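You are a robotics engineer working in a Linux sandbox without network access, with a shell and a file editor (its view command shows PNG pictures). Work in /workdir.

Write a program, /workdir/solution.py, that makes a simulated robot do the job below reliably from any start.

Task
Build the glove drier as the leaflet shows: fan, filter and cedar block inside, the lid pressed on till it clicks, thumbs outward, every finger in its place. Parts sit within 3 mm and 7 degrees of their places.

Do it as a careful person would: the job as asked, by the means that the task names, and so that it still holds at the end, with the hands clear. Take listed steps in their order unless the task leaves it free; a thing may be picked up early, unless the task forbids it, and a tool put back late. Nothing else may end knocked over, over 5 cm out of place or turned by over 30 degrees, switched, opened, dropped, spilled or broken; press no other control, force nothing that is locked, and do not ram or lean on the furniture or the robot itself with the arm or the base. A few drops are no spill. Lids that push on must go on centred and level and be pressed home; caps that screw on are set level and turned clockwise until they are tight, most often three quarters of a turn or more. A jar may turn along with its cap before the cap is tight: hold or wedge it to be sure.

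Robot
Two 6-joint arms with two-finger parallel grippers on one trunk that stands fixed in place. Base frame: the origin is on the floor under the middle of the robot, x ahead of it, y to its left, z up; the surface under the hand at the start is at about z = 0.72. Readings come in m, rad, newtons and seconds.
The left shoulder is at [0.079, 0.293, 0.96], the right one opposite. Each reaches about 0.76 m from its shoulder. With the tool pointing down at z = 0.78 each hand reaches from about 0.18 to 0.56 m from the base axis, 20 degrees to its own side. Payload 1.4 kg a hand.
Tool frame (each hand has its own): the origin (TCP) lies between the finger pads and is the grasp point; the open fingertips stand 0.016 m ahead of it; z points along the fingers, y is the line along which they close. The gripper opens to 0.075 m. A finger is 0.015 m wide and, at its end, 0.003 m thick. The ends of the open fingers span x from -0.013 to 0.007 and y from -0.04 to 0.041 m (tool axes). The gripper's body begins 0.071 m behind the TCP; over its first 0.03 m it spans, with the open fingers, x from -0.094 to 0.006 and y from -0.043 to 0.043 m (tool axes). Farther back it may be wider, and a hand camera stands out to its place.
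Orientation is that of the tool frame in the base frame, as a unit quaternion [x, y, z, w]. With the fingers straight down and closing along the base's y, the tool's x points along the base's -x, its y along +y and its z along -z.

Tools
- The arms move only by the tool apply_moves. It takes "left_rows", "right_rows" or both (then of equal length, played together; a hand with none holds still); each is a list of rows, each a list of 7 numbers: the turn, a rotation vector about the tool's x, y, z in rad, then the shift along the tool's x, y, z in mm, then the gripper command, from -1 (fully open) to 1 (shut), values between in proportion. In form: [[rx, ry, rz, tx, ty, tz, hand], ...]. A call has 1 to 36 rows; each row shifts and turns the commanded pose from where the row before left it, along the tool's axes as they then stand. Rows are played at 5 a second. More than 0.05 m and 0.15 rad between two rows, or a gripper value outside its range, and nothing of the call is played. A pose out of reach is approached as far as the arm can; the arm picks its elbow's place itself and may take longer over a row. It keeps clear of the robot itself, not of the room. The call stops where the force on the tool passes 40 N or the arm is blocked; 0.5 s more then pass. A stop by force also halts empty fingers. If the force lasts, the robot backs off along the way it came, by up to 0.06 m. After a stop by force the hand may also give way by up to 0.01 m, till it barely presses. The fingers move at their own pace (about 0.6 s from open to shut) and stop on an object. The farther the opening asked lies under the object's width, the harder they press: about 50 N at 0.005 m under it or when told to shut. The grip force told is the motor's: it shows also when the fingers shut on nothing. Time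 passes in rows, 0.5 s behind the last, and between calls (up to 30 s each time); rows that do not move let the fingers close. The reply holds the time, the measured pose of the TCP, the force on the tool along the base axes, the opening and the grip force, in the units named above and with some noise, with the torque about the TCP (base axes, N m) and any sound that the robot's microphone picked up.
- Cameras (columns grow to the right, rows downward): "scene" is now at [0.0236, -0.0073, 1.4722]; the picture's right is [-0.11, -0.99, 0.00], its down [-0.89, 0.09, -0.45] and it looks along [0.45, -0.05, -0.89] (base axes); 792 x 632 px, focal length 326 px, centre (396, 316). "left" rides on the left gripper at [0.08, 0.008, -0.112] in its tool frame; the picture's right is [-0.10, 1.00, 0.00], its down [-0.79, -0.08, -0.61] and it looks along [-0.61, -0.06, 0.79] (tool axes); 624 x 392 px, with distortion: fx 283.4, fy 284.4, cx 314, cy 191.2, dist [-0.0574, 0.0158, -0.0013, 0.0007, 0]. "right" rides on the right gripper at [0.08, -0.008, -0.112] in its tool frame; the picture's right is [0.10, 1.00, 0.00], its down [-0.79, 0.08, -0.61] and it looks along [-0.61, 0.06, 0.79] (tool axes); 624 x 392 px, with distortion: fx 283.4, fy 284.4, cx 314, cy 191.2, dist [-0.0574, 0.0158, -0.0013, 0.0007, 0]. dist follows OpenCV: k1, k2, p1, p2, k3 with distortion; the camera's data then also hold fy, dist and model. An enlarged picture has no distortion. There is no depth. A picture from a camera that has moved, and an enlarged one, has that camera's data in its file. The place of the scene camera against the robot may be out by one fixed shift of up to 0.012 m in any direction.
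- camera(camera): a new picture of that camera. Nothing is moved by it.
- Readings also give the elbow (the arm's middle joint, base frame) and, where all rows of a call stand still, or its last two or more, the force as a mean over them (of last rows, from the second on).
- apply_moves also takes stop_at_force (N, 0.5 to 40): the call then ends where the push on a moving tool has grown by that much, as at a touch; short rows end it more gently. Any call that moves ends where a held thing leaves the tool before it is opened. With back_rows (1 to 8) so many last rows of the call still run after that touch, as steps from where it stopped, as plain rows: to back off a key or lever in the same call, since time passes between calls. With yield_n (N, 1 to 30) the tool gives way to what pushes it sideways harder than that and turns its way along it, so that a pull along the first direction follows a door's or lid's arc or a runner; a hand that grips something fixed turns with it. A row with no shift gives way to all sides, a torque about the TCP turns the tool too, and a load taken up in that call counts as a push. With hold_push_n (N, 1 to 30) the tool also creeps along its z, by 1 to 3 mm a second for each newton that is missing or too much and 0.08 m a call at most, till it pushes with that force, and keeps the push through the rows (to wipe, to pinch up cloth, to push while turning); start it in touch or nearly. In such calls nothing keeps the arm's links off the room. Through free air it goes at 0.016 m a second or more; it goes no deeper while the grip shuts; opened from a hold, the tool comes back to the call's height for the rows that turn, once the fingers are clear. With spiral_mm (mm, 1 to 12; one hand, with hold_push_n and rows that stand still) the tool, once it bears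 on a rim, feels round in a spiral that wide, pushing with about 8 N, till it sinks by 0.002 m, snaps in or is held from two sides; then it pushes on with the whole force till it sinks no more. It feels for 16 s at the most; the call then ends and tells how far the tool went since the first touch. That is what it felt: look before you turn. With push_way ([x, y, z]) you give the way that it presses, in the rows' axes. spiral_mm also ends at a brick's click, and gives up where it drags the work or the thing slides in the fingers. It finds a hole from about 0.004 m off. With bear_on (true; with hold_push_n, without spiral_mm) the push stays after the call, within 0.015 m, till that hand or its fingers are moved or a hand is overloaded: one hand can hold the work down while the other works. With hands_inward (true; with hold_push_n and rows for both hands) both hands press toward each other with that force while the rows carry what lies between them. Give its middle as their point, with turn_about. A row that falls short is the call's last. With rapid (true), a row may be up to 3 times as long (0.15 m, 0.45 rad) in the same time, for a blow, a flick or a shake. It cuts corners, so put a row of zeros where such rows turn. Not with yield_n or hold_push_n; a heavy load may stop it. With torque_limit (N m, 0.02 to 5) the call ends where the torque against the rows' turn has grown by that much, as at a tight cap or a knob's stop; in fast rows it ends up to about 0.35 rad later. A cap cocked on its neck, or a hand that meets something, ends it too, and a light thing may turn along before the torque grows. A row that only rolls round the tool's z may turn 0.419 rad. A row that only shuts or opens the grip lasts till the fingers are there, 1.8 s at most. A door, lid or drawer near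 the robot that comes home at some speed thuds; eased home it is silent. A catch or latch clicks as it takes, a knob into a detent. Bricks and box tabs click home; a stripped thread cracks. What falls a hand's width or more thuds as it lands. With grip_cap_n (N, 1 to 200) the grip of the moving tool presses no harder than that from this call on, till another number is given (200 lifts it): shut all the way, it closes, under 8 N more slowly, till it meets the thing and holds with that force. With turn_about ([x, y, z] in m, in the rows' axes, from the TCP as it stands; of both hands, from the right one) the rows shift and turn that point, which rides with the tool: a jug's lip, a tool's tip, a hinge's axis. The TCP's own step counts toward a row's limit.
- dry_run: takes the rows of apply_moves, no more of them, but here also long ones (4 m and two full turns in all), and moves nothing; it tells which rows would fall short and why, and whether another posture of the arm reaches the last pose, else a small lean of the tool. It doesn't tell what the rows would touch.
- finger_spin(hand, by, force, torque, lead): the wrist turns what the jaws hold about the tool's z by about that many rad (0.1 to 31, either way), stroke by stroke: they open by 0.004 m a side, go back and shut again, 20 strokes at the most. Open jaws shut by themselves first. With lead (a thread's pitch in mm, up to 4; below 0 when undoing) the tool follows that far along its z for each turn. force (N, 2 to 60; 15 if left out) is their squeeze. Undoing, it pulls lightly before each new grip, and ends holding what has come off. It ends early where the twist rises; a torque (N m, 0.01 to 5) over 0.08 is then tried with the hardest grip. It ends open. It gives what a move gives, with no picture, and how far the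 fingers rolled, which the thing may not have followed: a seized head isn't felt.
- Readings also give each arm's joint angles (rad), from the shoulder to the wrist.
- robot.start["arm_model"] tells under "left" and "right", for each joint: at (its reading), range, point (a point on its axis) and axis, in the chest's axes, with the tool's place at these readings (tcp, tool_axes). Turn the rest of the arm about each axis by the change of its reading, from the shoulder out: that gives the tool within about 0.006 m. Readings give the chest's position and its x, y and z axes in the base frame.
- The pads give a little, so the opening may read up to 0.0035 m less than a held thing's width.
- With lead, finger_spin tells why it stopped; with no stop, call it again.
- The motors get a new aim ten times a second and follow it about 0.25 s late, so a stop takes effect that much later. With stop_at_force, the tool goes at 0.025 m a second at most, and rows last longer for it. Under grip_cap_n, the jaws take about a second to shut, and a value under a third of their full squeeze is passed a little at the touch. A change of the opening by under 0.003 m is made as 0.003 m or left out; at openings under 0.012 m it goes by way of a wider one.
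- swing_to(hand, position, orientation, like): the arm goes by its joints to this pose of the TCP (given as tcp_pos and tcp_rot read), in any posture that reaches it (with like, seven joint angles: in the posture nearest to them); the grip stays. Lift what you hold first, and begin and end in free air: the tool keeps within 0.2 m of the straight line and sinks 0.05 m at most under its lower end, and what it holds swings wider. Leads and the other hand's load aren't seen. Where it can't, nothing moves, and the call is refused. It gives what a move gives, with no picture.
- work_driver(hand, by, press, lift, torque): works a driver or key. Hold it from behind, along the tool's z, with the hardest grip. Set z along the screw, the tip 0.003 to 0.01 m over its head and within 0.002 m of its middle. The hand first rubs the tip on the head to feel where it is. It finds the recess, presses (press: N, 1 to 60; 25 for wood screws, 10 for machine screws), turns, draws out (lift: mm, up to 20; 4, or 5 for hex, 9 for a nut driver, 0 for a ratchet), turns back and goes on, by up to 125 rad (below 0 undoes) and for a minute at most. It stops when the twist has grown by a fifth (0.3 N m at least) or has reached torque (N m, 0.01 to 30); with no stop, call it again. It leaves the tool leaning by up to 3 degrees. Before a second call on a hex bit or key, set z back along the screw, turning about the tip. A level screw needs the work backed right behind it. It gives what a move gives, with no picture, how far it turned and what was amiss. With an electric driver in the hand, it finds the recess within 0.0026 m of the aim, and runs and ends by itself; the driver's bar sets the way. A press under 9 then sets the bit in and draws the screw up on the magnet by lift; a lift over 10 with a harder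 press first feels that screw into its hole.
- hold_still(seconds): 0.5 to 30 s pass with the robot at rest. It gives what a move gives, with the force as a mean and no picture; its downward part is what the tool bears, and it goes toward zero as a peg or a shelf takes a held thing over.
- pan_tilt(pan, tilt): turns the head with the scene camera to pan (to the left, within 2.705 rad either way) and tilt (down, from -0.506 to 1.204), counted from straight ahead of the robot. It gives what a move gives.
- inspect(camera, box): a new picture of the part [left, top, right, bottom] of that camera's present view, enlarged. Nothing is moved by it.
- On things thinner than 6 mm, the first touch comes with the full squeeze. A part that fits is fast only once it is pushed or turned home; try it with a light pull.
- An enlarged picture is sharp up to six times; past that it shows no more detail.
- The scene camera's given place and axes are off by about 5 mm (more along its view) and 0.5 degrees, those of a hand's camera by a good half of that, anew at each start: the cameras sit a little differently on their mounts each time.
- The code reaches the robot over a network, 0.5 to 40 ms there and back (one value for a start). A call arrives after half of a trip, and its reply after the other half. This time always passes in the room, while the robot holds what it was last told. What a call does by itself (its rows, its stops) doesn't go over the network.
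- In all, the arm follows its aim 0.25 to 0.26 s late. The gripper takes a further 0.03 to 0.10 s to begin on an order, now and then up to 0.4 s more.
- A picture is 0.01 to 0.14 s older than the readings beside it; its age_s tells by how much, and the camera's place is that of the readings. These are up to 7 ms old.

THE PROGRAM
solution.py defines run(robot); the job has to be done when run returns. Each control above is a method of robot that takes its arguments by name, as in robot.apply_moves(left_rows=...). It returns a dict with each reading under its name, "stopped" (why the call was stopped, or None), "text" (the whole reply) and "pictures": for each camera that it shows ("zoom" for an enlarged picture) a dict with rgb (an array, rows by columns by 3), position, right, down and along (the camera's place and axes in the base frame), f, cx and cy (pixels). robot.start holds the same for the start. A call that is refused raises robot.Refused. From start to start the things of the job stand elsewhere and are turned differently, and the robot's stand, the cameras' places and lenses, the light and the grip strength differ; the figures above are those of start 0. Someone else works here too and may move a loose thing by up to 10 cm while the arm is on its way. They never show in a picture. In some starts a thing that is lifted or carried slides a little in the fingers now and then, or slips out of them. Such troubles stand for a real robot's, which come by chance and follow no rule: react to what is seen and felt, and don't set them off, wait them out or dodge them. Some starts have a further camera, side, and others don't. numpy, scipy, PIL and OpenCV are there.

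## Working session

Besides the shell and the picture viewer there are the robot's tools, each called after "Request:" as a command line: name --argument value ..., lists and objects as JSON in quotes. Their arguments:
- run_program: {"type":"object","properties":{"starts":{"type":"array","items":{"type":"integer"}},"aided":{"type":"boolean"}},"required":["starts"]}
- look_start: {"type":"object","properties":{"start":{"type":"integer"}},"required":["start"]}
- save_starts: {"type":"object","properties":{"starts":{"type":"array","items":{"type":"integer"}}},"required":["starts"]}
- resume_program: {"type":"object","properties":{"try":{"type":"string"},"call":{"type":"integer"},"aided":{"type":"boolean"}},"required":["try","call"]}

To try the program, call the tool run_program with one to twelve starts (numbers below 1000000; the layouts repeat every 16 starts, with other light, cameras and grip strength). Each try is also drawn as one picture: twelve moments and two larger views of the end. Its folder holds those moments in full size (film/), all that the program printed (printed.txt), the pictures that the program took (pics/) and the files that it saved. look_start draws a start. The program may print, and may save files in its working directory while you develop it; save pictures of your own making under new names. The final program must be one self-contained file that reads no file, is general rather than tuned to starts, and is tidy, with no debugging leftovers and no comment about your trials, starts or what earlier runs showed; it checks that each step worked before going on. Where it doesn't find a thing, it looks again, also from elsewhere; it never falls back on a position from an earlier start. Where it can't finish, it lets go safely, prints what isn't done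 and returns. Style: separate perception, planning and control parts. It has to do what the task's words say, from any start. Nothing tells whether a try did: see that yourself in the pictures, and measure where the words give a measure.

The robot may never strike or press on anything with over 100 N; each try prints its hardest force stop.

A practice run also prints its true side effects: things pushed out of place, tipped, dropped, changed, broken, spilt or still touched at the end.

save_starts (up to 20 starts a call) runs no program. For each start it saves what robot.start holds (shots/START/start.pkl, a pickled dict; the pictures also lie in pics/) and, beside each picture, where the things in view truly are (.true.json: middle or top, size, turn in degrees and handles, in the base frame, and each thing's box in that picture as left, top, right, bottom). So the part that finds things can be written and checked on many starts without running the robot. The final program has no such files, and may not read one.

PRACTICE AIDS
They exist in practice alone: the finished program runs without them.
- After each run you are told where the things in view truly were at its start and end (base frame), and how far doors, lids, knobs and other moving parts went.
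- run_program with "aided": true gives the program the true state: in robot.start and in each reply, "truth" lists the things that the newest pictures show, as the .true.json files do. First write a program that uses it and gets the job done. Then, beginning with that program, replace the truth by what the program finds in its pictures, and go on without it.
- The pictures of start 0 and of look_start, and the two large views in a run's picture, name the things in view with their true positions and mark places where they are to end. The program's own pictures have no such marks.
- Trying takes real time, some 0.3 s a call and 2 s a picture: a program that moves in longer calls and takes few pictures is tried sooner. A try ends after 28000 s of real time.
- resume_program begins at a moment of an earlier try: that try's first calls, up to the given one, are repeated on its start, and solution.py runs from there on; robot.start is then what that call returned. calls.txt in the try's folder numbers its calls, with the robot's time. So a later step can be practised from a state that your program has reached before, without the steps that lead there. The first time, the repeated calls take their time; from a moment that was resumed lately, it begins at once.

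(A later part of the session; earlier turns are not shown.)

```bash
cd /workdir; cat src/h1_workplace.py src/h3_job.py
```

```text
# ======================================================================================
# The job: keeping track of things
# ======================================================================================

class Workplace:
    """The robot's arms and head with what they know of the table, where parts of the given kinds are to be found."""

    def __init__(self, robot, kinds):
        self.kinds, self.world, self.head = kinds, World(), Head(robot)
        self.arms = [Arm(robot, name) for name in SIDES]
        self.overview, self.complete, self.looks, self.spots, self.chances = None, None, [], None, None

    def obstacles(self, arm):
        others = [body for other in self.arms if other is not arm for body in other.hand() + other.limbs]
        return Obstacles(self.world.in_the_way(but=arm.held) + others)

    def travel(self, arm, q):
        """Take one arm to a posture, with the other out of its way."""
        for other in self.arms:
            if other is not arm:
                self.park(other)
        arm.travel(q, self.obstacles(arm))

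    def park(self, arm):
        if not arm.parked:
            arm.travel(arm.rest, self.obstacles(arm))

    def missing(self):
        kinds = list(self.kinds)
        for part in self.world.parts:
            kinds.remove(part.kind)
        return kinds

    def forget_load(self, arm):
        """Open a hand whose part has to be looked for anew."""
        self.world.parts.remove(arm.held)
        self.search_anew([arm.held])
        arm.held = None
        arm.set_grip(min(arm.width + 15 * MM, OPEN))

    def _new_overview(self, view):
        return Survey(self.world, view, [body for arm in self.arms for body in arm.hand() + arm.limbs], None, self.complete)

    def get_ready(self):
        """Clear the view, find the mat and the parts, and get to know the arms."""
        for arm in self.arms:
            arm.follow(timed(arm, [arm.q, arm.rest]))
        self._first_overview()
        self.overview.find(self.missing())
        self.overview.outline_clutter()
        for arm in self.arms:
            self._calibrate(arm)
        self.search_anew()
        self._clear_doubts()
        self.overview.outline_clutter()

    def _first_overview(self):
        """Turn the head one way after another till it makes out the mat, the base and the lid."""
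        for pan, tilt in Head.POSES:
            self.head.turn(pan, tilt)
            view, self.world.parts, self.world.clutter = self.head.mosaic(), [], []
            try:
                locate_mat(self.world, view)
            except Trouble as trouble:
                note(trouble)
                continue
            self.overview = self._new_overview(view)
            self.overview.outline_clutter()
            self.overview.find([BASE, LID])
            if len(self.world.parts) == 2:
                return
        raise Trouble("the drier's base and lid can't be found")

    def _calibrate(self, arm):
        """Learn where the camera sits on the gripper, and how the arm differs from its readings."""
        postures = [arm.model.readings(pose(rot(-Y * lean) @ rot(Z * yaw * arm.side) @ DOWNWARD,
                                            carry(self.world.mat.T, (x, y * arm.side, z))))
                    for x, y, z, yaw, lean in [(-.1, .08, .17, -.3, .1), (-.04, .1, .19, -.5, .6),
                                               (-.09, .28, .15, 1., .1), (-.08, .2, .15, -1.3, .15)]]
        for k, q in enumerate(q for q in postures if joint_room(q) > .03):
            self.travel(arm, q)
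            if k == 0:
                views = [(arm.picture(), arm.width)]
                arm.set_grip(25 * MM)
                views.append((arm.picture(carry(arm.tool.T, box(.02, .03, (-.04, .02)))), arm.width))
                locate_eye(arm, views)
                arm.set_grip(OPEN)
            look(self.world, arm)

    def survey(self, holders):
        """Look over the table again; gives the parts that aren't where they were, which are forgotten.

        The `holders` are the filled seats whose parts carry others, the base's first.
        """
        for arm in self.arms:
            self.park(arm)
        base, earlier, self.overview = holders[0].part, self.overview, self._new_overview(self.head.mosaic())
        self.overview.relocate(base, holders)
        gone = [part for part in self.world.parts if part is not base and not self.overview.confirms(part, earlier)]
        gone = [part for part in self.world.parts if any(part.hangs_from(other) for other in gone)]
        self.world.parts = [part for part in self.world.parts if part not in gone]
        if gone:
            self.search_anew(gone)
        return gone

    def search_anew(self, lost=()):
        """Forget where missing parts have been looked for; they are likeliest near where the `lost` ones were last."""
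        self.spots = self.world.table_spots()
        self.chances = 1 + sum((5 * np.exp(-(norm((self.spots - part.middle)[:, :2]) / .11) ** 2) for part in lost),
                               np.zeros(len(self.spots)))

    def find_missing(self, open_seats):
        known = list(self.world.parts)
        self._find(self.overview, open_seats, least=.2)
        for part in self.world.parts:
            part.doubtful |= part not in known
        self._clear_doubts(open_seats)
        if not self.missing():
            self.complete, self.overview.stands = self.overview, [part.copy() for part in self.world.parts]

    def _find(self, survey, open_seats, **options):
        for seat in open_seats:
            if seat.kind in self.missing() and not any(norm(part.T[:3, 3] - seat.T[:3, 3]) < .015 for part in self.world.parts):
                survey.find_in(seat)
        survey.find(self.missing(), **options)

    def _look_closer(self, spot, open_seats, suspects):
        """Look for what is missing about a spot, through a hand's camera and from a new side; gives that survey.

        The `suspects` are doubtful parts there, which are forgotten unless they are found again.
        """
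        earlier = [self.overview] + [survey for there, survey in self.looks if norm(there - spot) < .04]
        arm, q = plan_view(self.world, self.arms, spot, np.array([survey.eye for survey in earlier]), *suspects[:1])
        self.travel(arm, q)
        look(self.world, arm)
        view = arm.picture(np.vstack([spot + box(.06, .06, .025)] + [part.middle + box(*[part.shape.reach] * 3) for part in suspects]))
        view.frame = arm.eye.copy()
        self.world.parts = [part for part in self.world.parts if part not in suspects]
        survey = Survey(self.world, view, arm.hand(), earlier[-1])
        self.looks.append((spot, survey))
        self._find(survey, open_seats, hints=suspects)
        return survey

    def _likeliest_spot(self):
        """Where to look next for what is missing, if anywhere: the more often a spot was seen, the less it promises."""
        promise = self.overview.promise(self.spots, self.missing()) * self.chances
        nearness = np.exp(-(norm(self.spots[:, None] - self.spots) / .04) ** 2)
        return self.spots[(nearness @ promise * promise ** .5).argmax()] if promise.max() > 1.7 else None

    def _clear_doubts(self, open_seats=()):
        """Look closer at doubtful parts, and then, while any is missing, at the likeliest places first."""
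        checked, self.looks = [], []
        while True:
            doubtful = [part for part in self.world.parts if part.doubtful
                        and sum(norm(part.middle - spot) < .03 for spot in checked) < 2]
            spot = doubtful[0].middle if doubtful else self._likeliest_spot() if self.missing() else None
            if spot is None:
                return
            checked.append(spot)
            suspects = [part for part in doubtful if part.kind.hue == doubtful[0].kind.hue and norm(part.middle - spot) < .09]
            distance = norm((self.spots - spot)[:, :2])
            seen = distance < .035
            try:
                seen |= self._look_closer(spot, open_seats, suspects).sees(self.spots) & (distance < .07)
            except Trouble as trouble:
                note(f"no closer look: {trouble}")
            self.chances[seen & (not doubtful)] *= .08
# ======================================================================================
# The job: the leaflet, step by step
# ======================================================================================

class Builder:
    MOST_SETBACKS, MOST_GOES = 8, 20

    def __init__(self, robot):
        self.foundation, self.steps = leaflet_steps()
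        self.place = Workplace(robot, [seat.kind for seat in [self.foundation] + self.steps])
        self.world, self.arms = self.place.world, self.place.arms
        self.errands = 6

    def left_to_do(self):
        return [seat for seat in self.steps if seat.part is None]

    def loose_parts(self):
        return [part for part in self.world.parts if not part.hangs_from(self.foundation.part)]

    def build(self):
        self.place.get_ready()
        self.foundation.part = self.world.all_of(BASE)[0]
        self.carry_on()

    def carry_on(self):
        goes, setbacks = [], []
        while True:
            self.take_stock()
            if not self.left_to_do():
                return
            seat = self.left_to_do()[0]
            if setbacks.count(seat) >= self.MOST_SETBACKS or goes.count(seat) >= self.MOST_GOES:
                raise Trouble(f"the {seat.name} couldn't be fitted")
            goes.append(seat)
            try:
                self.work_on(seat)
            except Trouble as trouble:
                note(f"{seat.name}: {trouble}")
                setbacks.append(seat)
                self.free_hands()

    def take_stock(self):
        """Check that everything, fitted or loose, is still where it was, and find again what isn't."""
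        gone = self.place.survey([seat for seat in dict.fromkeys(step.holder for step in self.steps) if seat.part])
        for part in gone:
            note(f"the {part.name} isn't where it was")
        for seat in self.steps:
            if seat.part in gone:
                seat.part = None
        self.place.find_missing([seat for seat in self.left_to_do() if seat.holder.part])

    def choose(self, seat):
        """The loose part that is best moved next on the way to filling a seat, and the leg that moves it."""
        errand = self.errands > 0 and self.fetch_early()
        self.errands = self.errands - 1 if errand else 0
        if errand:
            return errand
        parts = [part for part in self.loose_parts() if part.kind is seat.kind]
        if not parts:
            self.place.search_anew()
            raise Trouble("it can't be found")
        parts.sort(key=lambda part: -part.middle[1] - seat.guides(part))
        cost, chosen, leg = np.inf, None, None
        for grasps, part in itertools.product((seat.kind.grasps, seat.kind.all_grasps), parts):
            if cost > (REGRASP_TOLL + 3 if grasps is seat.kind.grasps else 3 * REGRASP_TOLL):
                its_cost, its_leg = Planner(self.world, part, self.arms, grasps).transfer(seat)
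                if its_cost < cost:
                    cost, chosen, leg = its_cost, part, its_leg
        return (chosen, leg) if leg else self.make_room(parts[:1])

    def aside(self, part, shun):
        """A leg that takes a part to a handier place on the mat, away from the parts to `shun`."""
        seat = next(seat for seat in self.left_to_do() if seat.kind is part.kind)
        return Planner(self.world, part, self.arms, part.kind.all_grasps).transfer(seat, shun)[1]

    def hardship(self, part, ghosts=()):
        """The cost of the easiest way to take a part up."""
        start = Planner(self.world, part, self.arms, part.kind.all_grasps, ghosts=ghosts).start()
        return start.best.min() if start.best_visit() else np.inf

    def fetch_early(self):
        """A part that will be hard to get at once the drier has grown before it, and a leg that fetches it now."""
        ghosts = [Frame(seat.T, None, seat.kind.shape) for seat in self.left_to_do()]
        base = self.foundation.part
        for part in self.loose_parts():
            if part.middle[0] > base.middle[0] and not any(seat.kind is part.kind for seat in self.steps[:4]):
                later = self.hardship(part, ghosts)
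                leg = later > 4.5 and self.hardship(part) + 2 < later and self.aside(part, [base])
                if leg:
                    return part, leg
        return None

    def make_room(self, blocked):
        """A part that stands in the way of the last of the `blocked` ones, and a leg that takes it aside."""
        part = blocked[-1]
        movable = [other for other in self.loose_parts() if other not in blocked and not other.kind.large
                   and norm(other.middle - part.middle) < .19 + other.shape.reach]
        visit = Planner(self.world, part, self.arms, part.kind.all_grasps, movable).start().best_visit()
        if not visit or not visit.blockers or len(blocked) > 3:
            raise Trouble(f"no hand can get at the {part.name}")
        for other in visit.blockers:
            leg = self.aside(other, blocked)
            if leg:
                return other, leg
        return self.make_room(blocked + visit.blockers[:1])

    def work_on(self, seat):
        """Take a part to a seat, or to a place from which it can be taken there."""
        part, (visit, stop, next_visit) = self.choose(seat)
        arm = visit.arm
        attempted = part.T @ visit.symmetry @ visit.grasp.T @ visit.skew
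        try:
            take_hold(self.place, part, visit)
            if seat.guides(part) and (seat.presses < len(part.kind.forces) or part.kind is LID):
                visit.symmetry = seat.symmetry_of(part)
                return Fitting(self.place, visit, seat).finish()
            lift(self.place, arm)
            placing = self.approach(next_visit, seat if stop is None else None, stop)
            attempted = placing.tool_at(0)
            placing.finish()
        except Trouble:
            arm.failures.append(attempted)
            raise

    def approach(self, visit, seat, stop):
        """Bring the held part over its seat or its stop; where it slides in the fingers, plan anew."""
        arm, part = visit.arm, visit.arm.held
        for _ in range(4):
            if strayed(part, visit.grasp):
                stop, visit = Planner(self.world, part, [arm], [arm.grasp()]).release(seat)
            if stop is None:
                placing = (Slotting if part.kind is FILTER else Fitting)(self.place, visit, seat)
            else:
                placing = Placing(self.place, visit, stop)
            placing.approach()
            if not strayed(part, visit.grasp):
                return placing
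        raise Trouble(f"the {part.name} keeps sliding in the fingers")

    def free_hands(self):
        """After trouble: set down what is still held, in a rougher way each time that fails, and back away."""
        for arm in self.arms:
            for set_down in (self.set_down, abandon, abandon, Workplace.forget_load):
                try:
                    if arm.held:
                        arm.set_grip(0, arm.held.kind.squeeze)
                        (set_down if arm.width > 3 * MM else Workplace.forget_load)(self.place, arm)
                    arm.back_away()
                    break
                except Trouble as trouble:
                    note(f"freeing the {arm.name} hand: {trouble}")

    def set_down(self, place, arm):
        """Leave the held part in a seat that it is well into, or else stand it on the mat."""
        part = arm.held
        seats = [seat for seat in self.steps if seat.kind is part.kind and seat.holder.part and not seat.part]
        if any(seat.misfit(part)[0] < 6 * MM and seat.misfit(part)[1] < .6 * part.kind.sinks for seat in seats):
            return let_go(Visit(arm, None, arm.grasp(), OPEN, 0))
        lift(place, arm)
        stop, visit = Planner(self.world, part, [arm], [arm.grasp()]).release()
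        self.approach(visit, None, stop).finish()


def run(robot):
    builder = Builder(robot)
    try:
        builder.build()
    except (Trouble, robot.Refused) as trouble:
        note(f"giving up: {trouble}")
        builder.free_hands()
    left = builder.left_to_do()
    note("not done: " + ", ".join(seat.name for seat in left) if left else "the glove drier is built")
```

```bash
cd /workdir; cat src/h2_handling.py src/g_control.py
```

```text
# ======================================================================================
# The job: taking parts up and putting them in their places
# ======================================================================================

def strayed(part, grasp):
    """Whether a held part sits in the fingers so differently from a grasp that plans for it no longer hold."""
    off = twist(grasp.T, inv(part.local))
    return norm(off[:3]) > 3.5 * MM or norm(off[3:]) > 6 * DEG


def check_hold(arm):
    if arm.width < 3 * MM:
        raise Trouble(f"the {arm.held.name} has left the fingers")


def take_hold(place, part, visit):
    """Shut the fingers on a part, after making sure from close by where it is."""
    arm, grasp, world = visit.arm, visit.grasp, place.world
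    part.T = part.T @ visit.symmetry
    planned, arm.opening = part.T, visit.opening

    def tool_at(distance):
        return backed_off(part.T @ grasp.T @ visit.skew, visit.way, distance)

    def see(**leeway):
        before = part.T
        share, count = look(world, arm, corners_of(part), [world.loose_prior(part, **leeway)], place.head)[part]
        if share < .4 or count < 12:
            part.T, part.doubtful = before, True
            raise Trouble(f"the {part.name} isn't seen where it was")
        if norm(twist(planned, part.T) / np.repeat([8 * MM, 12 * DEG], 3)) > 1:
            raise Trouble(f"the {part.name} stands otherwise than was thought")

    place.travel(arm, arm.posture_for(tool_at(visit.STAND_OFF)))
    see()
    arm.glide(tool_at(28 * MM))
    arm.settle(tool_at(28 * MM), np.zeros(3), 2 * MM, 2 * DEG, height=5 * MM, tries=3)
    see(place=1 * MM, angle=1.5 * DEG)
    arm.glide(tool_at(1 * MM), 6 * MM)
    arm.settle(tool_at(0), np.zeros(3), 1.2 * MM, 1.2 * DEG)
    miss = twist(tool_at(0), arm.tool.T)
    if norm(miss[:3]) > 6 * MM:
        raise Trouble(f"the hand stays {norm(miss[:3]) / MM:.0f} mm short of the {part.name}")
    arm.set_grip(0, part.kind.squeeze)
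    if not -4.5 * MM < arm.width - grasp.width < 2.5 * MM:
        width, part.doubtful = arm.width, True
        arm.set_grip(visit.opening)
        raise Trouble(f"the fingers shut to {width / MM:.0f} mm on the {part.name}")
    off = twist(tool_at(0), arm.tool.T) * [1, 0, 1, 0, 1, 0]
    part.parent, part.local, arm.held, arm.heard = arm.tool, inv(twisted(grasp.T, off)), part, ""


def lift(place, arm):
    """Raise the held part till it is clear of what stands round it, and see how it sits in the fingers."""
    tools = np.array([moved(arm.tool.T, height * MM * Z) for height in (25, 45, 65)])
    q = arm.model.readings(tools)
    gaps = place.obstacles(arm).arm_gaps(arm, np.nan_to_num(q), arm.width, 5 * MM, arm.load())
    arm.glide(tools[np.where(joint_room(q) > 0, gaps, -1).argmax()], 6 * MM)
    check_hold(arm)
    look(place.world, arm, corners_of(arm.held), [in_hand_prior(arm)], place.head)


def abandon(place, arm):
    """Let go of the held part just above a free spot of the mat, however it sits in the fingers."""
    depth, spots = max(arm.load()[:, 2].max(), 16 * MM) + 3 * MM, free_spots(place.world, arm.held)
    tools = np.array([pose(rot(Z * yaw) @ DOWNWARD, spot + (depth + 20 * MM) * Z)
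                      for spot in spots for yaw in np.arange(-90, 91, 30) * DEG]).reshape(-1, 4, 4)
    tools = tools[joint_room(arm.model.readings(tools)) > .1]
    if not len(tools):
        raise Trouble("there is no room on the mat")
    q = arm.model.readings(tools)
    best = place.obstacles(arm).arm_gaps(arm, q, OPEN, 20 * MM, arm.load()).argmax()
    place.travel(arm, q[best])
    arm.glide(moved(tools[best], -20 * MM * Z), 3 * MM, False)
    place.forget_load(arm)


def let_go(visit):
    arm = visit.arm
    arm.held.hang_from(None)
    arm.held = None
    arm.set_grip(min(visit.opening, visit.grasp.width + 10 * MM))
    arm.glide(backed_off(arm.tool.T, visit.way, visit.STAND_OFF), 6 * MM)


class Placing:
    """Setting a held part down at the pose T on the mat."""

    def __init__(self, place, visit, T):
        self.place, self.visit, self.arm, self.part, self._T = place, visit, visit.arm, visit.arm.held, T
        self.kind, self.hover = self.part.kind, 20 * MM

    @property
    def T(self):
        return self._T

    def tool_at(self, gap, yaw=0.):
        """The tool's pose when the part is that far above its place, and turned by that much."""
        T = pose(rot(Z * yaw) @ self.T[:3, :3], self.T[:3, 3] + gap * Z)
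        return T @ self.visit.symmetry @ inv(self.part.local)

    def see(self, loose):
        check_hold(self.arm)
        look(self.place.world, self.arm, corners_of(self.part), [in_hand_prior(self.arm, loose)], self.place.head)

    def approach(self):
        self.place.travel(self.arm, self.arm.posture_for(self.tool_at(self.hover)))
        self.see(1.)

    def finish(self):
        arm, part = self.arm, self.part
        arm.glide(self.tool_at(5 * MM), 4 * MM)
        arm.settle(self.tool_at(3 * MM), part.local[:3, 3], 3 * MM, .8 * DEG)
        arm.glide(self.tool_at(-1.5 * MM), 2 * MM, False)
        let_go(self.visit)
        self.place.world.put_down(part, part.middle + Z)
        look(self.place.world, arm, corners_of(part), [self.place.world.loose_prior(part)], self.place.head)


class Fitting(Placing):
    """Putting a held part into its seat and pressing it home."""

    def __init__(self, place, visit, seat):
        super().__init__(place, visit, None)
        self.seat, self.hover = seat, self.kind.sinks + 15 * MM

    @property
    def T(self):
        return self.seat.T

    @property
    def gap(self):
        return self.seat.misfit(self.part)[1]

    def see(self, loose):
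        """Look at the part and at what it goes onto; the latter has to be where it is thought to be."""
        check_hold(self.arm)
        priors = [in_hand_prior(self.arm, loose)] + drier_priors(self.seat.holder)
        focus = np.vstack([corners_of(self.part), carry(self.T, box(.02, .02, (-.005, .02)))])
        found = look(self.place.world, self.arm, focus, priors, self.place.head)
        shares, counts = np.array([found[part] for part in found if part.hangs_from(self.seat.base)]).T
        if shares @ counts < .4 * counts.sum():
            raise Trouble("the drier isn't seen where it was")

    def line_up(self, yaw=0.):
        """Stand just above the seat's mouth, so that lowering leads into it."""
        arm, mouth, point = self.arm, self.kind.sinks, self.part.local[:3, 3]
        arm.glide(self.tool_at(mouth + 7 * MM, yaw), 3 * MM)
        arm.settle(self.tool_at(mouth, yaw), point, 1 * MM, .8 * DEG, 6 * MM, 3 * MM, 5)
        self.see(.4)
        arm.settle(self.tool_at(mouth, yaw), point, .8 * MM, .8 * DEG, 6 * MM, 3 * MM, 8)

    def enter(self):
        """Lower the part through the seat's mouth, feeling for that if it bears on the rim; tells whether it is in."""
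        arm, mouth = self.arm, self.kind.sinks
        self.line_up()
        arm.lower(self.gap - mouth + 3 * MM)
        arm.lower(4 * MM)
        if self.gap > mouth - 3.5 * MM and self.seat.misfit(self.part)[0] < 3 * MM:
            arm.push(-Z, np.clip(self.kind.push, 2, 10), 3, spiral_mm=4 if self.kind.push else 3)
        self.see(.6)
        aside, gap, angle = self.seat.misfit(self.part)
        return aside < 3.5 * MM and gap < mouth - 2.5 * MM and angle < 7 * DEG

    def press(self):
        """Push the part home, the harder the more often that has been tried; the lid has to be heard to click."""
        arm, seat = self.arm, self.seat
        force, seat.presses = self.kind.forces[min(seat.presses, len(self.kind.forces) - 1)], seat.presses + 1
        arm.glide(self.tool_at(min(self.gap, 1 * MM)), 3 * MM, False)
        for _ in range(3 if self.kind is LID else int(force > 0)):
            if force > 10:
                arm.bear(-Z * force, self.T[:3, 3])
            arm.push(-Z, force, 10)
            if self.clicked():
                break

    def clicked(self):
        self.seat.clicked |= "snap" in self.arm.heard or "click" in self.arm.heard
        return self.seat.clicked

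    def finish(self):
        for _ in range(4):
            if self.seat.guides(self.part) or self.enter():
                break
            self.arm.glide(moved(self.arm.tool.T, (self.hover - self.gap) * Z), 4 * MM)
            self.see(2.)
            if strayed(self.part, self.visit.grasp):
                raise Trouble(f"the {self.seat.name} has shifted in the fingers")
        else:
            raise Trouble(f"the {self.seat.name} doesn't enter its seat")
        self.press()
        self.part.T = self.T @ shift(0, 0, max(self.gap, 0)) @ self.visit.symmetry
        let_go(self.visit)
        self.check()

    def check(self):
        """With the hand clear, make sure that the part sits in its seat; if it isn't seen there, find out how it stands.

        It may have stayed as it was let go, or have dropped the rest of the way.
        """
        part, seat, best = self.part, self.seat, 0
        part.T = left = part.T @ inv(self.visit.symmetry)
        part.hang_from(seat.holder.part)
        for start, leeway, swing, least in ((left, .3, .4, .55), (seat.T, .3, .4, .55), (left, 3, 2, .4)):
            before, part.T = part.local, start
            priors = [Prior(part, np.array([leeway, leeway, 2]) * MM, swing * DEG, pivot=np.zeros(3))]
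            share, _ = look(self.place.world, self.arm, corners_of(part), priors + drier_priors(seat.holder), self.place.head)[part]
            if share < best - .03:
                part.local = before
            best, (aside, gap, angle) = max(share, best), seat.misfit(part)
            if best > least and aside < 2 * MM and -3 * MM < gap < 1.9 * MM and angle < 4 * DEG:
                break
        else:
            part.hang_from(None)
            part.doubtful = best < .5
            raise Trouble(f"the {seat.name} doesn't sit right")
        if self.kind is LID and not self.clicked() and (gap > .7 * MM or seat.presses < 3):
            part.hang_from(None)
            raise Trouble("the lid hasn't clicked")
        part.T, seat.part = blend(seat.T, part.T, .3), part


class Slotting(Fitting):
    """The filter has next to no play, neither between the base's walls nor between the ribs further down."""

    RIBS = 27.3 * MM

    def enter(self):
        """Go in between the walls askew, turn straight so that they centre the filter, and rock it into the slots."""
        arm, point = self.arm, self.part.local[:3, 3]
        askew = max((22 * DEG, -22 * DEG), key=lambda yaw: joint_room(arm.model.readings(self.tool_at(self.hover, yaw))))
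        self.line_up(askew)
        for yaw in (askew, askew * .45):
            arm.glide(self.tool_at(self.RIBS + 5.5 * MM, yaw), 3 * MM)
            arm.settle(self.tool_at(self.RIBS + 5.5 * MM, yaw), point, 1 * MM, .8 * DEG, height=1 * MM)
        arm.glide(self.tool_at(self.RIBS + 5.5 * MM), 3 * MM, False)
        self.see(.6)
        arm.settle(self.tool_at(self.RIBS), point, 1 * MM, .6 * DEG, 3.5 * MM, 1.5 * MM, 4)
        arm.lower(self.gap - self.RIBS + 1 * MM)
        for swing in np.array([2, -3, 3, -4, 4, -3]) * DEG:
            arm.rock(Z, point, swing, yaw_of(self.tool_at(0) @ inv(arm.tool.T)))
            arm.lower(1.5 * MM, 1)
            self.see(1.)
            if self.gap < self.RIBS - 2.5 * MM and self.seat.misfit(self.part)[2] < 1.5 * DEG:
                return True
        return False
# ======================================================================================
# Control: an arm with soft joints
# ======================================================================================

class Arm:
    """One arm: its readings, its commanded posture and the frames that ride on its tool.

    Each joint is a spring toward the commanded angle and comes to rest short of it by its friction,
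    so the command is kept ahead by that much, and by what it takes to exert a wanted force.
    """

    STIFFNESS = np.array([78, 78, 82, 11, 11, 11.])
    FRICTION = np.array([6, 5, 9, 10.5, 9, 10]) * 1e-3
    FRICTION_PER_NM = np.array([0, 2.6, 1, 5, 5, 0]) * 1e-3
    SHOULDER = 1

    def __init__(self, robot, name):
        self.robot, self.name, self.side = robot, name, SIDES[name]
        self.q = self._posture(robot.start)
        self.aim, self.bias, self.roughness = self.q, np.zeros(6), np.ones(6)
        self.model = Calibration(self.side, self.q)
        self.tool = Frame()
        self.eye = Frame(inv(tool_pose(self.q, self.side)) @ View.mount(robot.start["pictures"][name]), self.tool)
        self.fingers = [Frame(None, self.tool, shape, "finger") for shape in FINGERS]
        self.body = Frame(None, self.tool, GRIPPER, "gripper")
        self.limbs = [Frame(None, None, shape) for shape in LIMBS.values()] + [Frame(None, self.eye, CAMERA)]
        self.opening, self.held, self.heard, self.failures = OPEN, None, "", []
        self._take(robot.start)

    @property
    def rest(self):
        """A posture beside the trunk that leaves the whole table in the scene camera's view."""
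        return np.array([.3 * self.side, -.1, 1.6, 1.45, np.pi / 2, .3 * self.side])

    @property
    def parked(self):
        return np.abs(self.q - self.rest).max() < .1

    def hand(self):
        return self.fingers + [self.body]

    def load(self):
        """Points over what the hand holds, in the tool's axes."""
        return self.held and carry(self.held.local, self.held.shape.skin(7 * MM))

    def grasp(self):
        """How the hand now holds its part."""
        return Grasp(inv(self.held.local), self.width + MM, 0.)

    def _as_told(self, q):
        """Joint angles in this program's sense from the robot's, or the other way round."""
        return q * [-1, 1, 1, 1, -1, -1] + [0, 0, 0, 0, np.pi, 0] if self.side > 0 else q

    def _posture(self, reply):
        """The joint angles, sharpened by the finer reading of the tool's pose."""
        q = self._as_told(np.delete(np.array(reply[self.name + "_joint angles"], float), 2))
        T, R = tool_pose(q, self.side), Rotation.from_quat(reply[self.name + "_tcp_rot"]).as_matrix()
        miss = np.r_[reply[self.name + "_tcp_pos"] - T[:3, 3], rotvec(R @ T[:3, :3].T)]
        weight = np.r_[[6.] * 3, [.6] * 3]
        J = jacobian(q, self.side) * weight[:, None]
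        return q + np.linalg.solve(J.T @ J + np.eye(6), J.T @ (miss * weight))

    def _take(self, reply):
        self.reply, self.q, self.width = reply, self._posture(reply), reply[self.name + "_width"]
        self.heard += str(reply.get("heard") or "")
        self.model.advance(self.q)
        frames = self.model.frames(self.q)
        self.tool.T = frames[-1]
        for limb, link in zip(self.limbs, LIMBS):
            limb.T = frames[link]
        for side, finger in zip((1, -1), self.fingers):
            finger.local = shift(0, side * self.width / 2, 0)

    def _row(self, step=np.zeros(6)):
        return [*map(float, step[3:]), *map(float, step[:3] / MM), float(1 - 2 * self.opening / OPEN)]

    def _move(self, rows, **options):
        try:
            self._take(self.robot.apply_moves(**{self.name + "_rows": rows}, **options))
        except self.robot.Refused as refusal:
            self.take_up_command()
            raise Trouble(f"the {self.name} arm refuses to move: {refusal}")

    def allows(self, postures):
        """Whether the robot would let the arm go through these postures without meeting its own body."""
        poses = tool_pose(np.vstack([self.aim, postures]), self.side)
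        try:
            text = self.robot.dry_run(**{self.name + "_rows": [self._row(twist(*pair)) for pair in zip(poses, poses[1:])]})["text"]
        except self.robot.Refused:
            return True
        return "would meet" not in text or (len(postures) == 1 and "another posture" in text)

    def play(self, aims, **options):
        """Command the postures, one a row."""
        rows, poses = [], tool_pose(np.vstack([self.aim, aims]), self.side)
        for A, B in zip(poses, poses[1:]):
            step = twist(A, B)
            parts = int(max(norm(step[:3]) / .048, norm(step[3:]) / .145)) + 1
            between = [blend(A, B, k / parts) for k in range(parts + 1)]
            rows += [self._row(step) for step in map(twist, between, between[1:])]
        for first in range(0, len(rows), 36):
            self._move(rows[first:first + 36], **options)
            stopped = self.reply["stopped"]
            if stopped or "out of reach" in self.reply["text"]:
                self.take_up_command()
                if stopped or norm(twist(tool_pose(self.q, self.side), poses[-1])[:3]) > 15 * MM:
                    raise Trouble(f"the {self.name} arm was stopped: {stopped or 'out of reach'}")
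                return
        self.aim = aims[-1]

    def take_up_command(self):
        """Command the present posture outright, so that the command is known again."""
        T = tool_pose(self.q, self.side)
        self.aim = self.q
        try:
            self._take(self.robot.swing_to(hand=self.name, position=T[:3, 3].tolist(),
                                           orientation=Rotation.from_matrix(T[:3, :3]).as_quat().tolist(),
                                           like=np.insert(self._as_told(self.q), 2, 0).tolist()))
        except self.robot.Refused as refusal:
            note(f"the {self.name} arm keeps its old command: {refusal}")

    def _reachable(self, aim):
        return np.clip(aim, JOINT_RANGE[:, 0] + [0, 0, .3, 0, .1, 0] + .005, JOINT_RANGE[:, 1] - .005)

    def friction(self, q, torques=0.):
        """How far each joint's command has to lead it, while it exerts these torques."""
        load = np.abs(torques - gravity_torques(q, self.side))
        return self.roughness * (self.FRICTION + self.FRICTION_PER_NM * load)

    @property
    def lead(self):
        return self.aim - self.q - self.bias

    def follow(self, path, free=True):
        """Go along postures, one a row, leading each joint by its friction in the way that it turns."""
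        steps = np.diff(np.vstack([self.q, path]), axis=0)
        lead, aims, before = self.lead, [], self.q
        for q, step, coming, friction in zip(path, steps, np.vstack([steps[1:], np.zeros(6)]), self.friction(path)):
            lead = np.clip(lead + 14 * step, -friction, friction)
            aims.append(self._reachable(q + self.bias + lead + coming * [0, 0, 0, .4, .4, .4]))
        for q in path[:-2]:
            self.model.advance(q)
        self.play(np.array(aims + aims[-1:]))
        way = np.sign(steps[-3:].sum(0))
        slid = ((self.q - before) * way > .01) & (lead * way > .95 * friction) & free
        surprise = np.where(slid, np.clip(self.lead - way * friction, -.01, .01), 0)
        self.bias = self.bias + .15 * surprise
        self.roughness = np.clip(self.roughness + .08 * surprise * way / friction, .4, 3)

    def nudge(self, step):
        """Turn joints by a little each. The others are left slack; one that is stuck is urged on harder."""
        way = np.sign(step)
        lead = np.maximum(np.abs(step) + .85 * self.friction(self.q), self.lead * way + .002)
        self.play(self._reachable(self.q + self.bias + way * lead)[None])

    def posture_for(self, tool):
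        q = self.model.readings(tool)
        if np.any(joint_room(q) < -.02):
            raise Trouble(f"the {self.name} arm can't reach")
        return q

    def travel(self, q, obstacles):
        """Go to a posture by a way that is clear. A stop of the other arm resets a parked one's command, too."""
        if self.parked:
            self.take_up_command()
        self.follow(plan_path(self, q, obstacles, max(self.opening, self.width), self.load()))

    def glide(self, tool, pace=8 * MM, free=True):
        """Move the tool in a straight line, by `pace` a row."""
        step = twist(self.tool.T, tool)
        count = int(max(norm(step[:3]), norm(step[3:]) * .15) / pace) + 2
        shares = np.sin(np.linspace(0, np.pi / 2, count + 1)[1:]) * .5 + np.linspace(0, 1, count + 1)[1:] * .5
        self.follow(self.posture_for(np.array([twisted(self.tool.T, step * share) for share in shares])), free)

    def _motions(self, point):
        """Shift of a point that rides on the tool, and the tool's turn, for each joint."""
        J = jacobian(self.q, self.side)
        J[:3] += np.cross(J[3:].T, self.tool.T[:3, :3] @ point).T
        return J

    def settle(self, tool, point, within, angle, above=0., height=1.5 * MM, tries=8):
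        """Stand so that `lower` by `above` brings a point riding on the tool to where that pose would put it.

        The wrist's joints make the finer steps, so the others are moved only where they have to be.
        """
        for attempt in range(tries + 1):
            J = self._motions(point)
            slant = J[:, self.SHOULDER] / J[2, self.SHOULDER]
            miss = np.r_[carry(tool, point) - carry(self.tool.T, point), rotvec(tool[:3, :3] @ self.tool.T[:3, :3].T)]
            weigh = np.eye(6)
            weigh[:2, 2] = -slant[:2]
            weigh /= np.r_[within, within, height, angle, angle, angle][:, None]
            miss, J = weigh @ (miss + slant * above), weigh @ J
            if max(norm(miss[:2]), *np.abs(miss[2:])) < 1 or attempt == tries:
                return attempt < tries
            stress = np.array([3, 3, 1, 1, 1, 1.])[:, None]
            for joints in ([3, 4, 5], [1, 3, 4, 5], [0, 3, 4, 5], [0, 1, 3, 4, 5], list(range(6))):
                step = np.zeros(6)
                step[joints] = np.linalg.lstsq(J[:, joints] * stress, miss * stress[:, 0], rcond=1e-3)[0]
                if np.abs(miss - J @ step).max() < .85:
                    break
            self.nudge(step * (np.abs(J * step).max(0) > .45))

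    def lower(self, by, rows=3):
        """Sink by the shoulder joint alone, so that the way is exact however unevenly the joint slides."""
        step = np.zeros(6)
        step[self.SHOULDER] = -by / jacobian(self.q, self.side)[2, self.SHOULDER]
        start = self.q + self.bias + np.sign(step) * self.friction(self.q)
        self.play(self._reachable(np.linspace(start, start + step, rows + 1)[1:]))

    def rock(self, axis, point, angle, middle):
        """Turn to and fro by an angle either side of `middle`, keeping up what the tool presses with.

        The axis is one of the room's and goes through a point riding on the tool.
        """
        step = np.linalg.solve(self._motions(point), np.r_[0, 0, 0, axis])
        swing = step * angle + np.sign(step * angle) * self.friction(self.q) * [0, 0, 0, 0, 0, 1]
        shares = np.array([.4, .7, 1, .6, .2, -.2, -.6, -1, -.6, -.2, 0, .1])
        self.play(self._reachable(self.aim + step * middle + np.outer(shares, swing)))

    def back_away(self):
        """Draw the empty hand back, unless it is parked."""
        for way in () if self.parked else (0, 1):
            tool = backed_off(self.tool.T, way, 40 * MM)
            if joint_room(self.model.readings(tool)) > 0:
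                return self.glide(tool)

    def bear(self, force, at, most=.095):
        """In contact, exert as much of a force at a point of the room as a command at most so far off can bring about."""
        torques = jacobian(self.q, self.side).T @ np.r_[force, np.cross(at - self.tool.T[:3, 3], force)]
        bend = torques / self.STIFFNESS
        bend *= min(most / norm(jacobian(self.q, self.side)[:3] @ bend), 1)
        self.play(np.linspace(self.aim, self._reachable(self.q + self.bias + bend), 6)[1:])

    def push(self, way, force, rows, **options):
        """Creep along a way of the room till the tool pushes with a force, and let off again."""
        self._move([self._row()] * rows, hold_push_n=float(force), push_way=(way @ self.tool.T[:3, :3]).tolist(), **options)
        self.take_up_command()

    def set_grip(self, opening, squeeze=200):
        """Open or shut the fingers and wait for them."""
        self.opening = opening
        self.play(np.array([self.aim] * 2), grip_cap_n=squeeze)
        for _ in range(4):
            before = self.width
            if abs(self.width - opening) < 1.5 * MM:
                break
            self.play(np.array([self.aim]))
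            if abs(self.width - before) < .3 * MM:
                break

    def picture(self, points=None):
        """The hand camera's whole view, or an enlarged part of it that holds the points."""
        whole = self.robot.start["pictures"][self.name]
        view = View.of(whole, self.eye)
        box = [0, 0, *view.size] if points is None else view.box_round(points, 14, 5)
        return View.of(self.robot.inspect(camera=self.name, box=[int(v) for v in box])["pictures"]["zoom"], self.eye)
```

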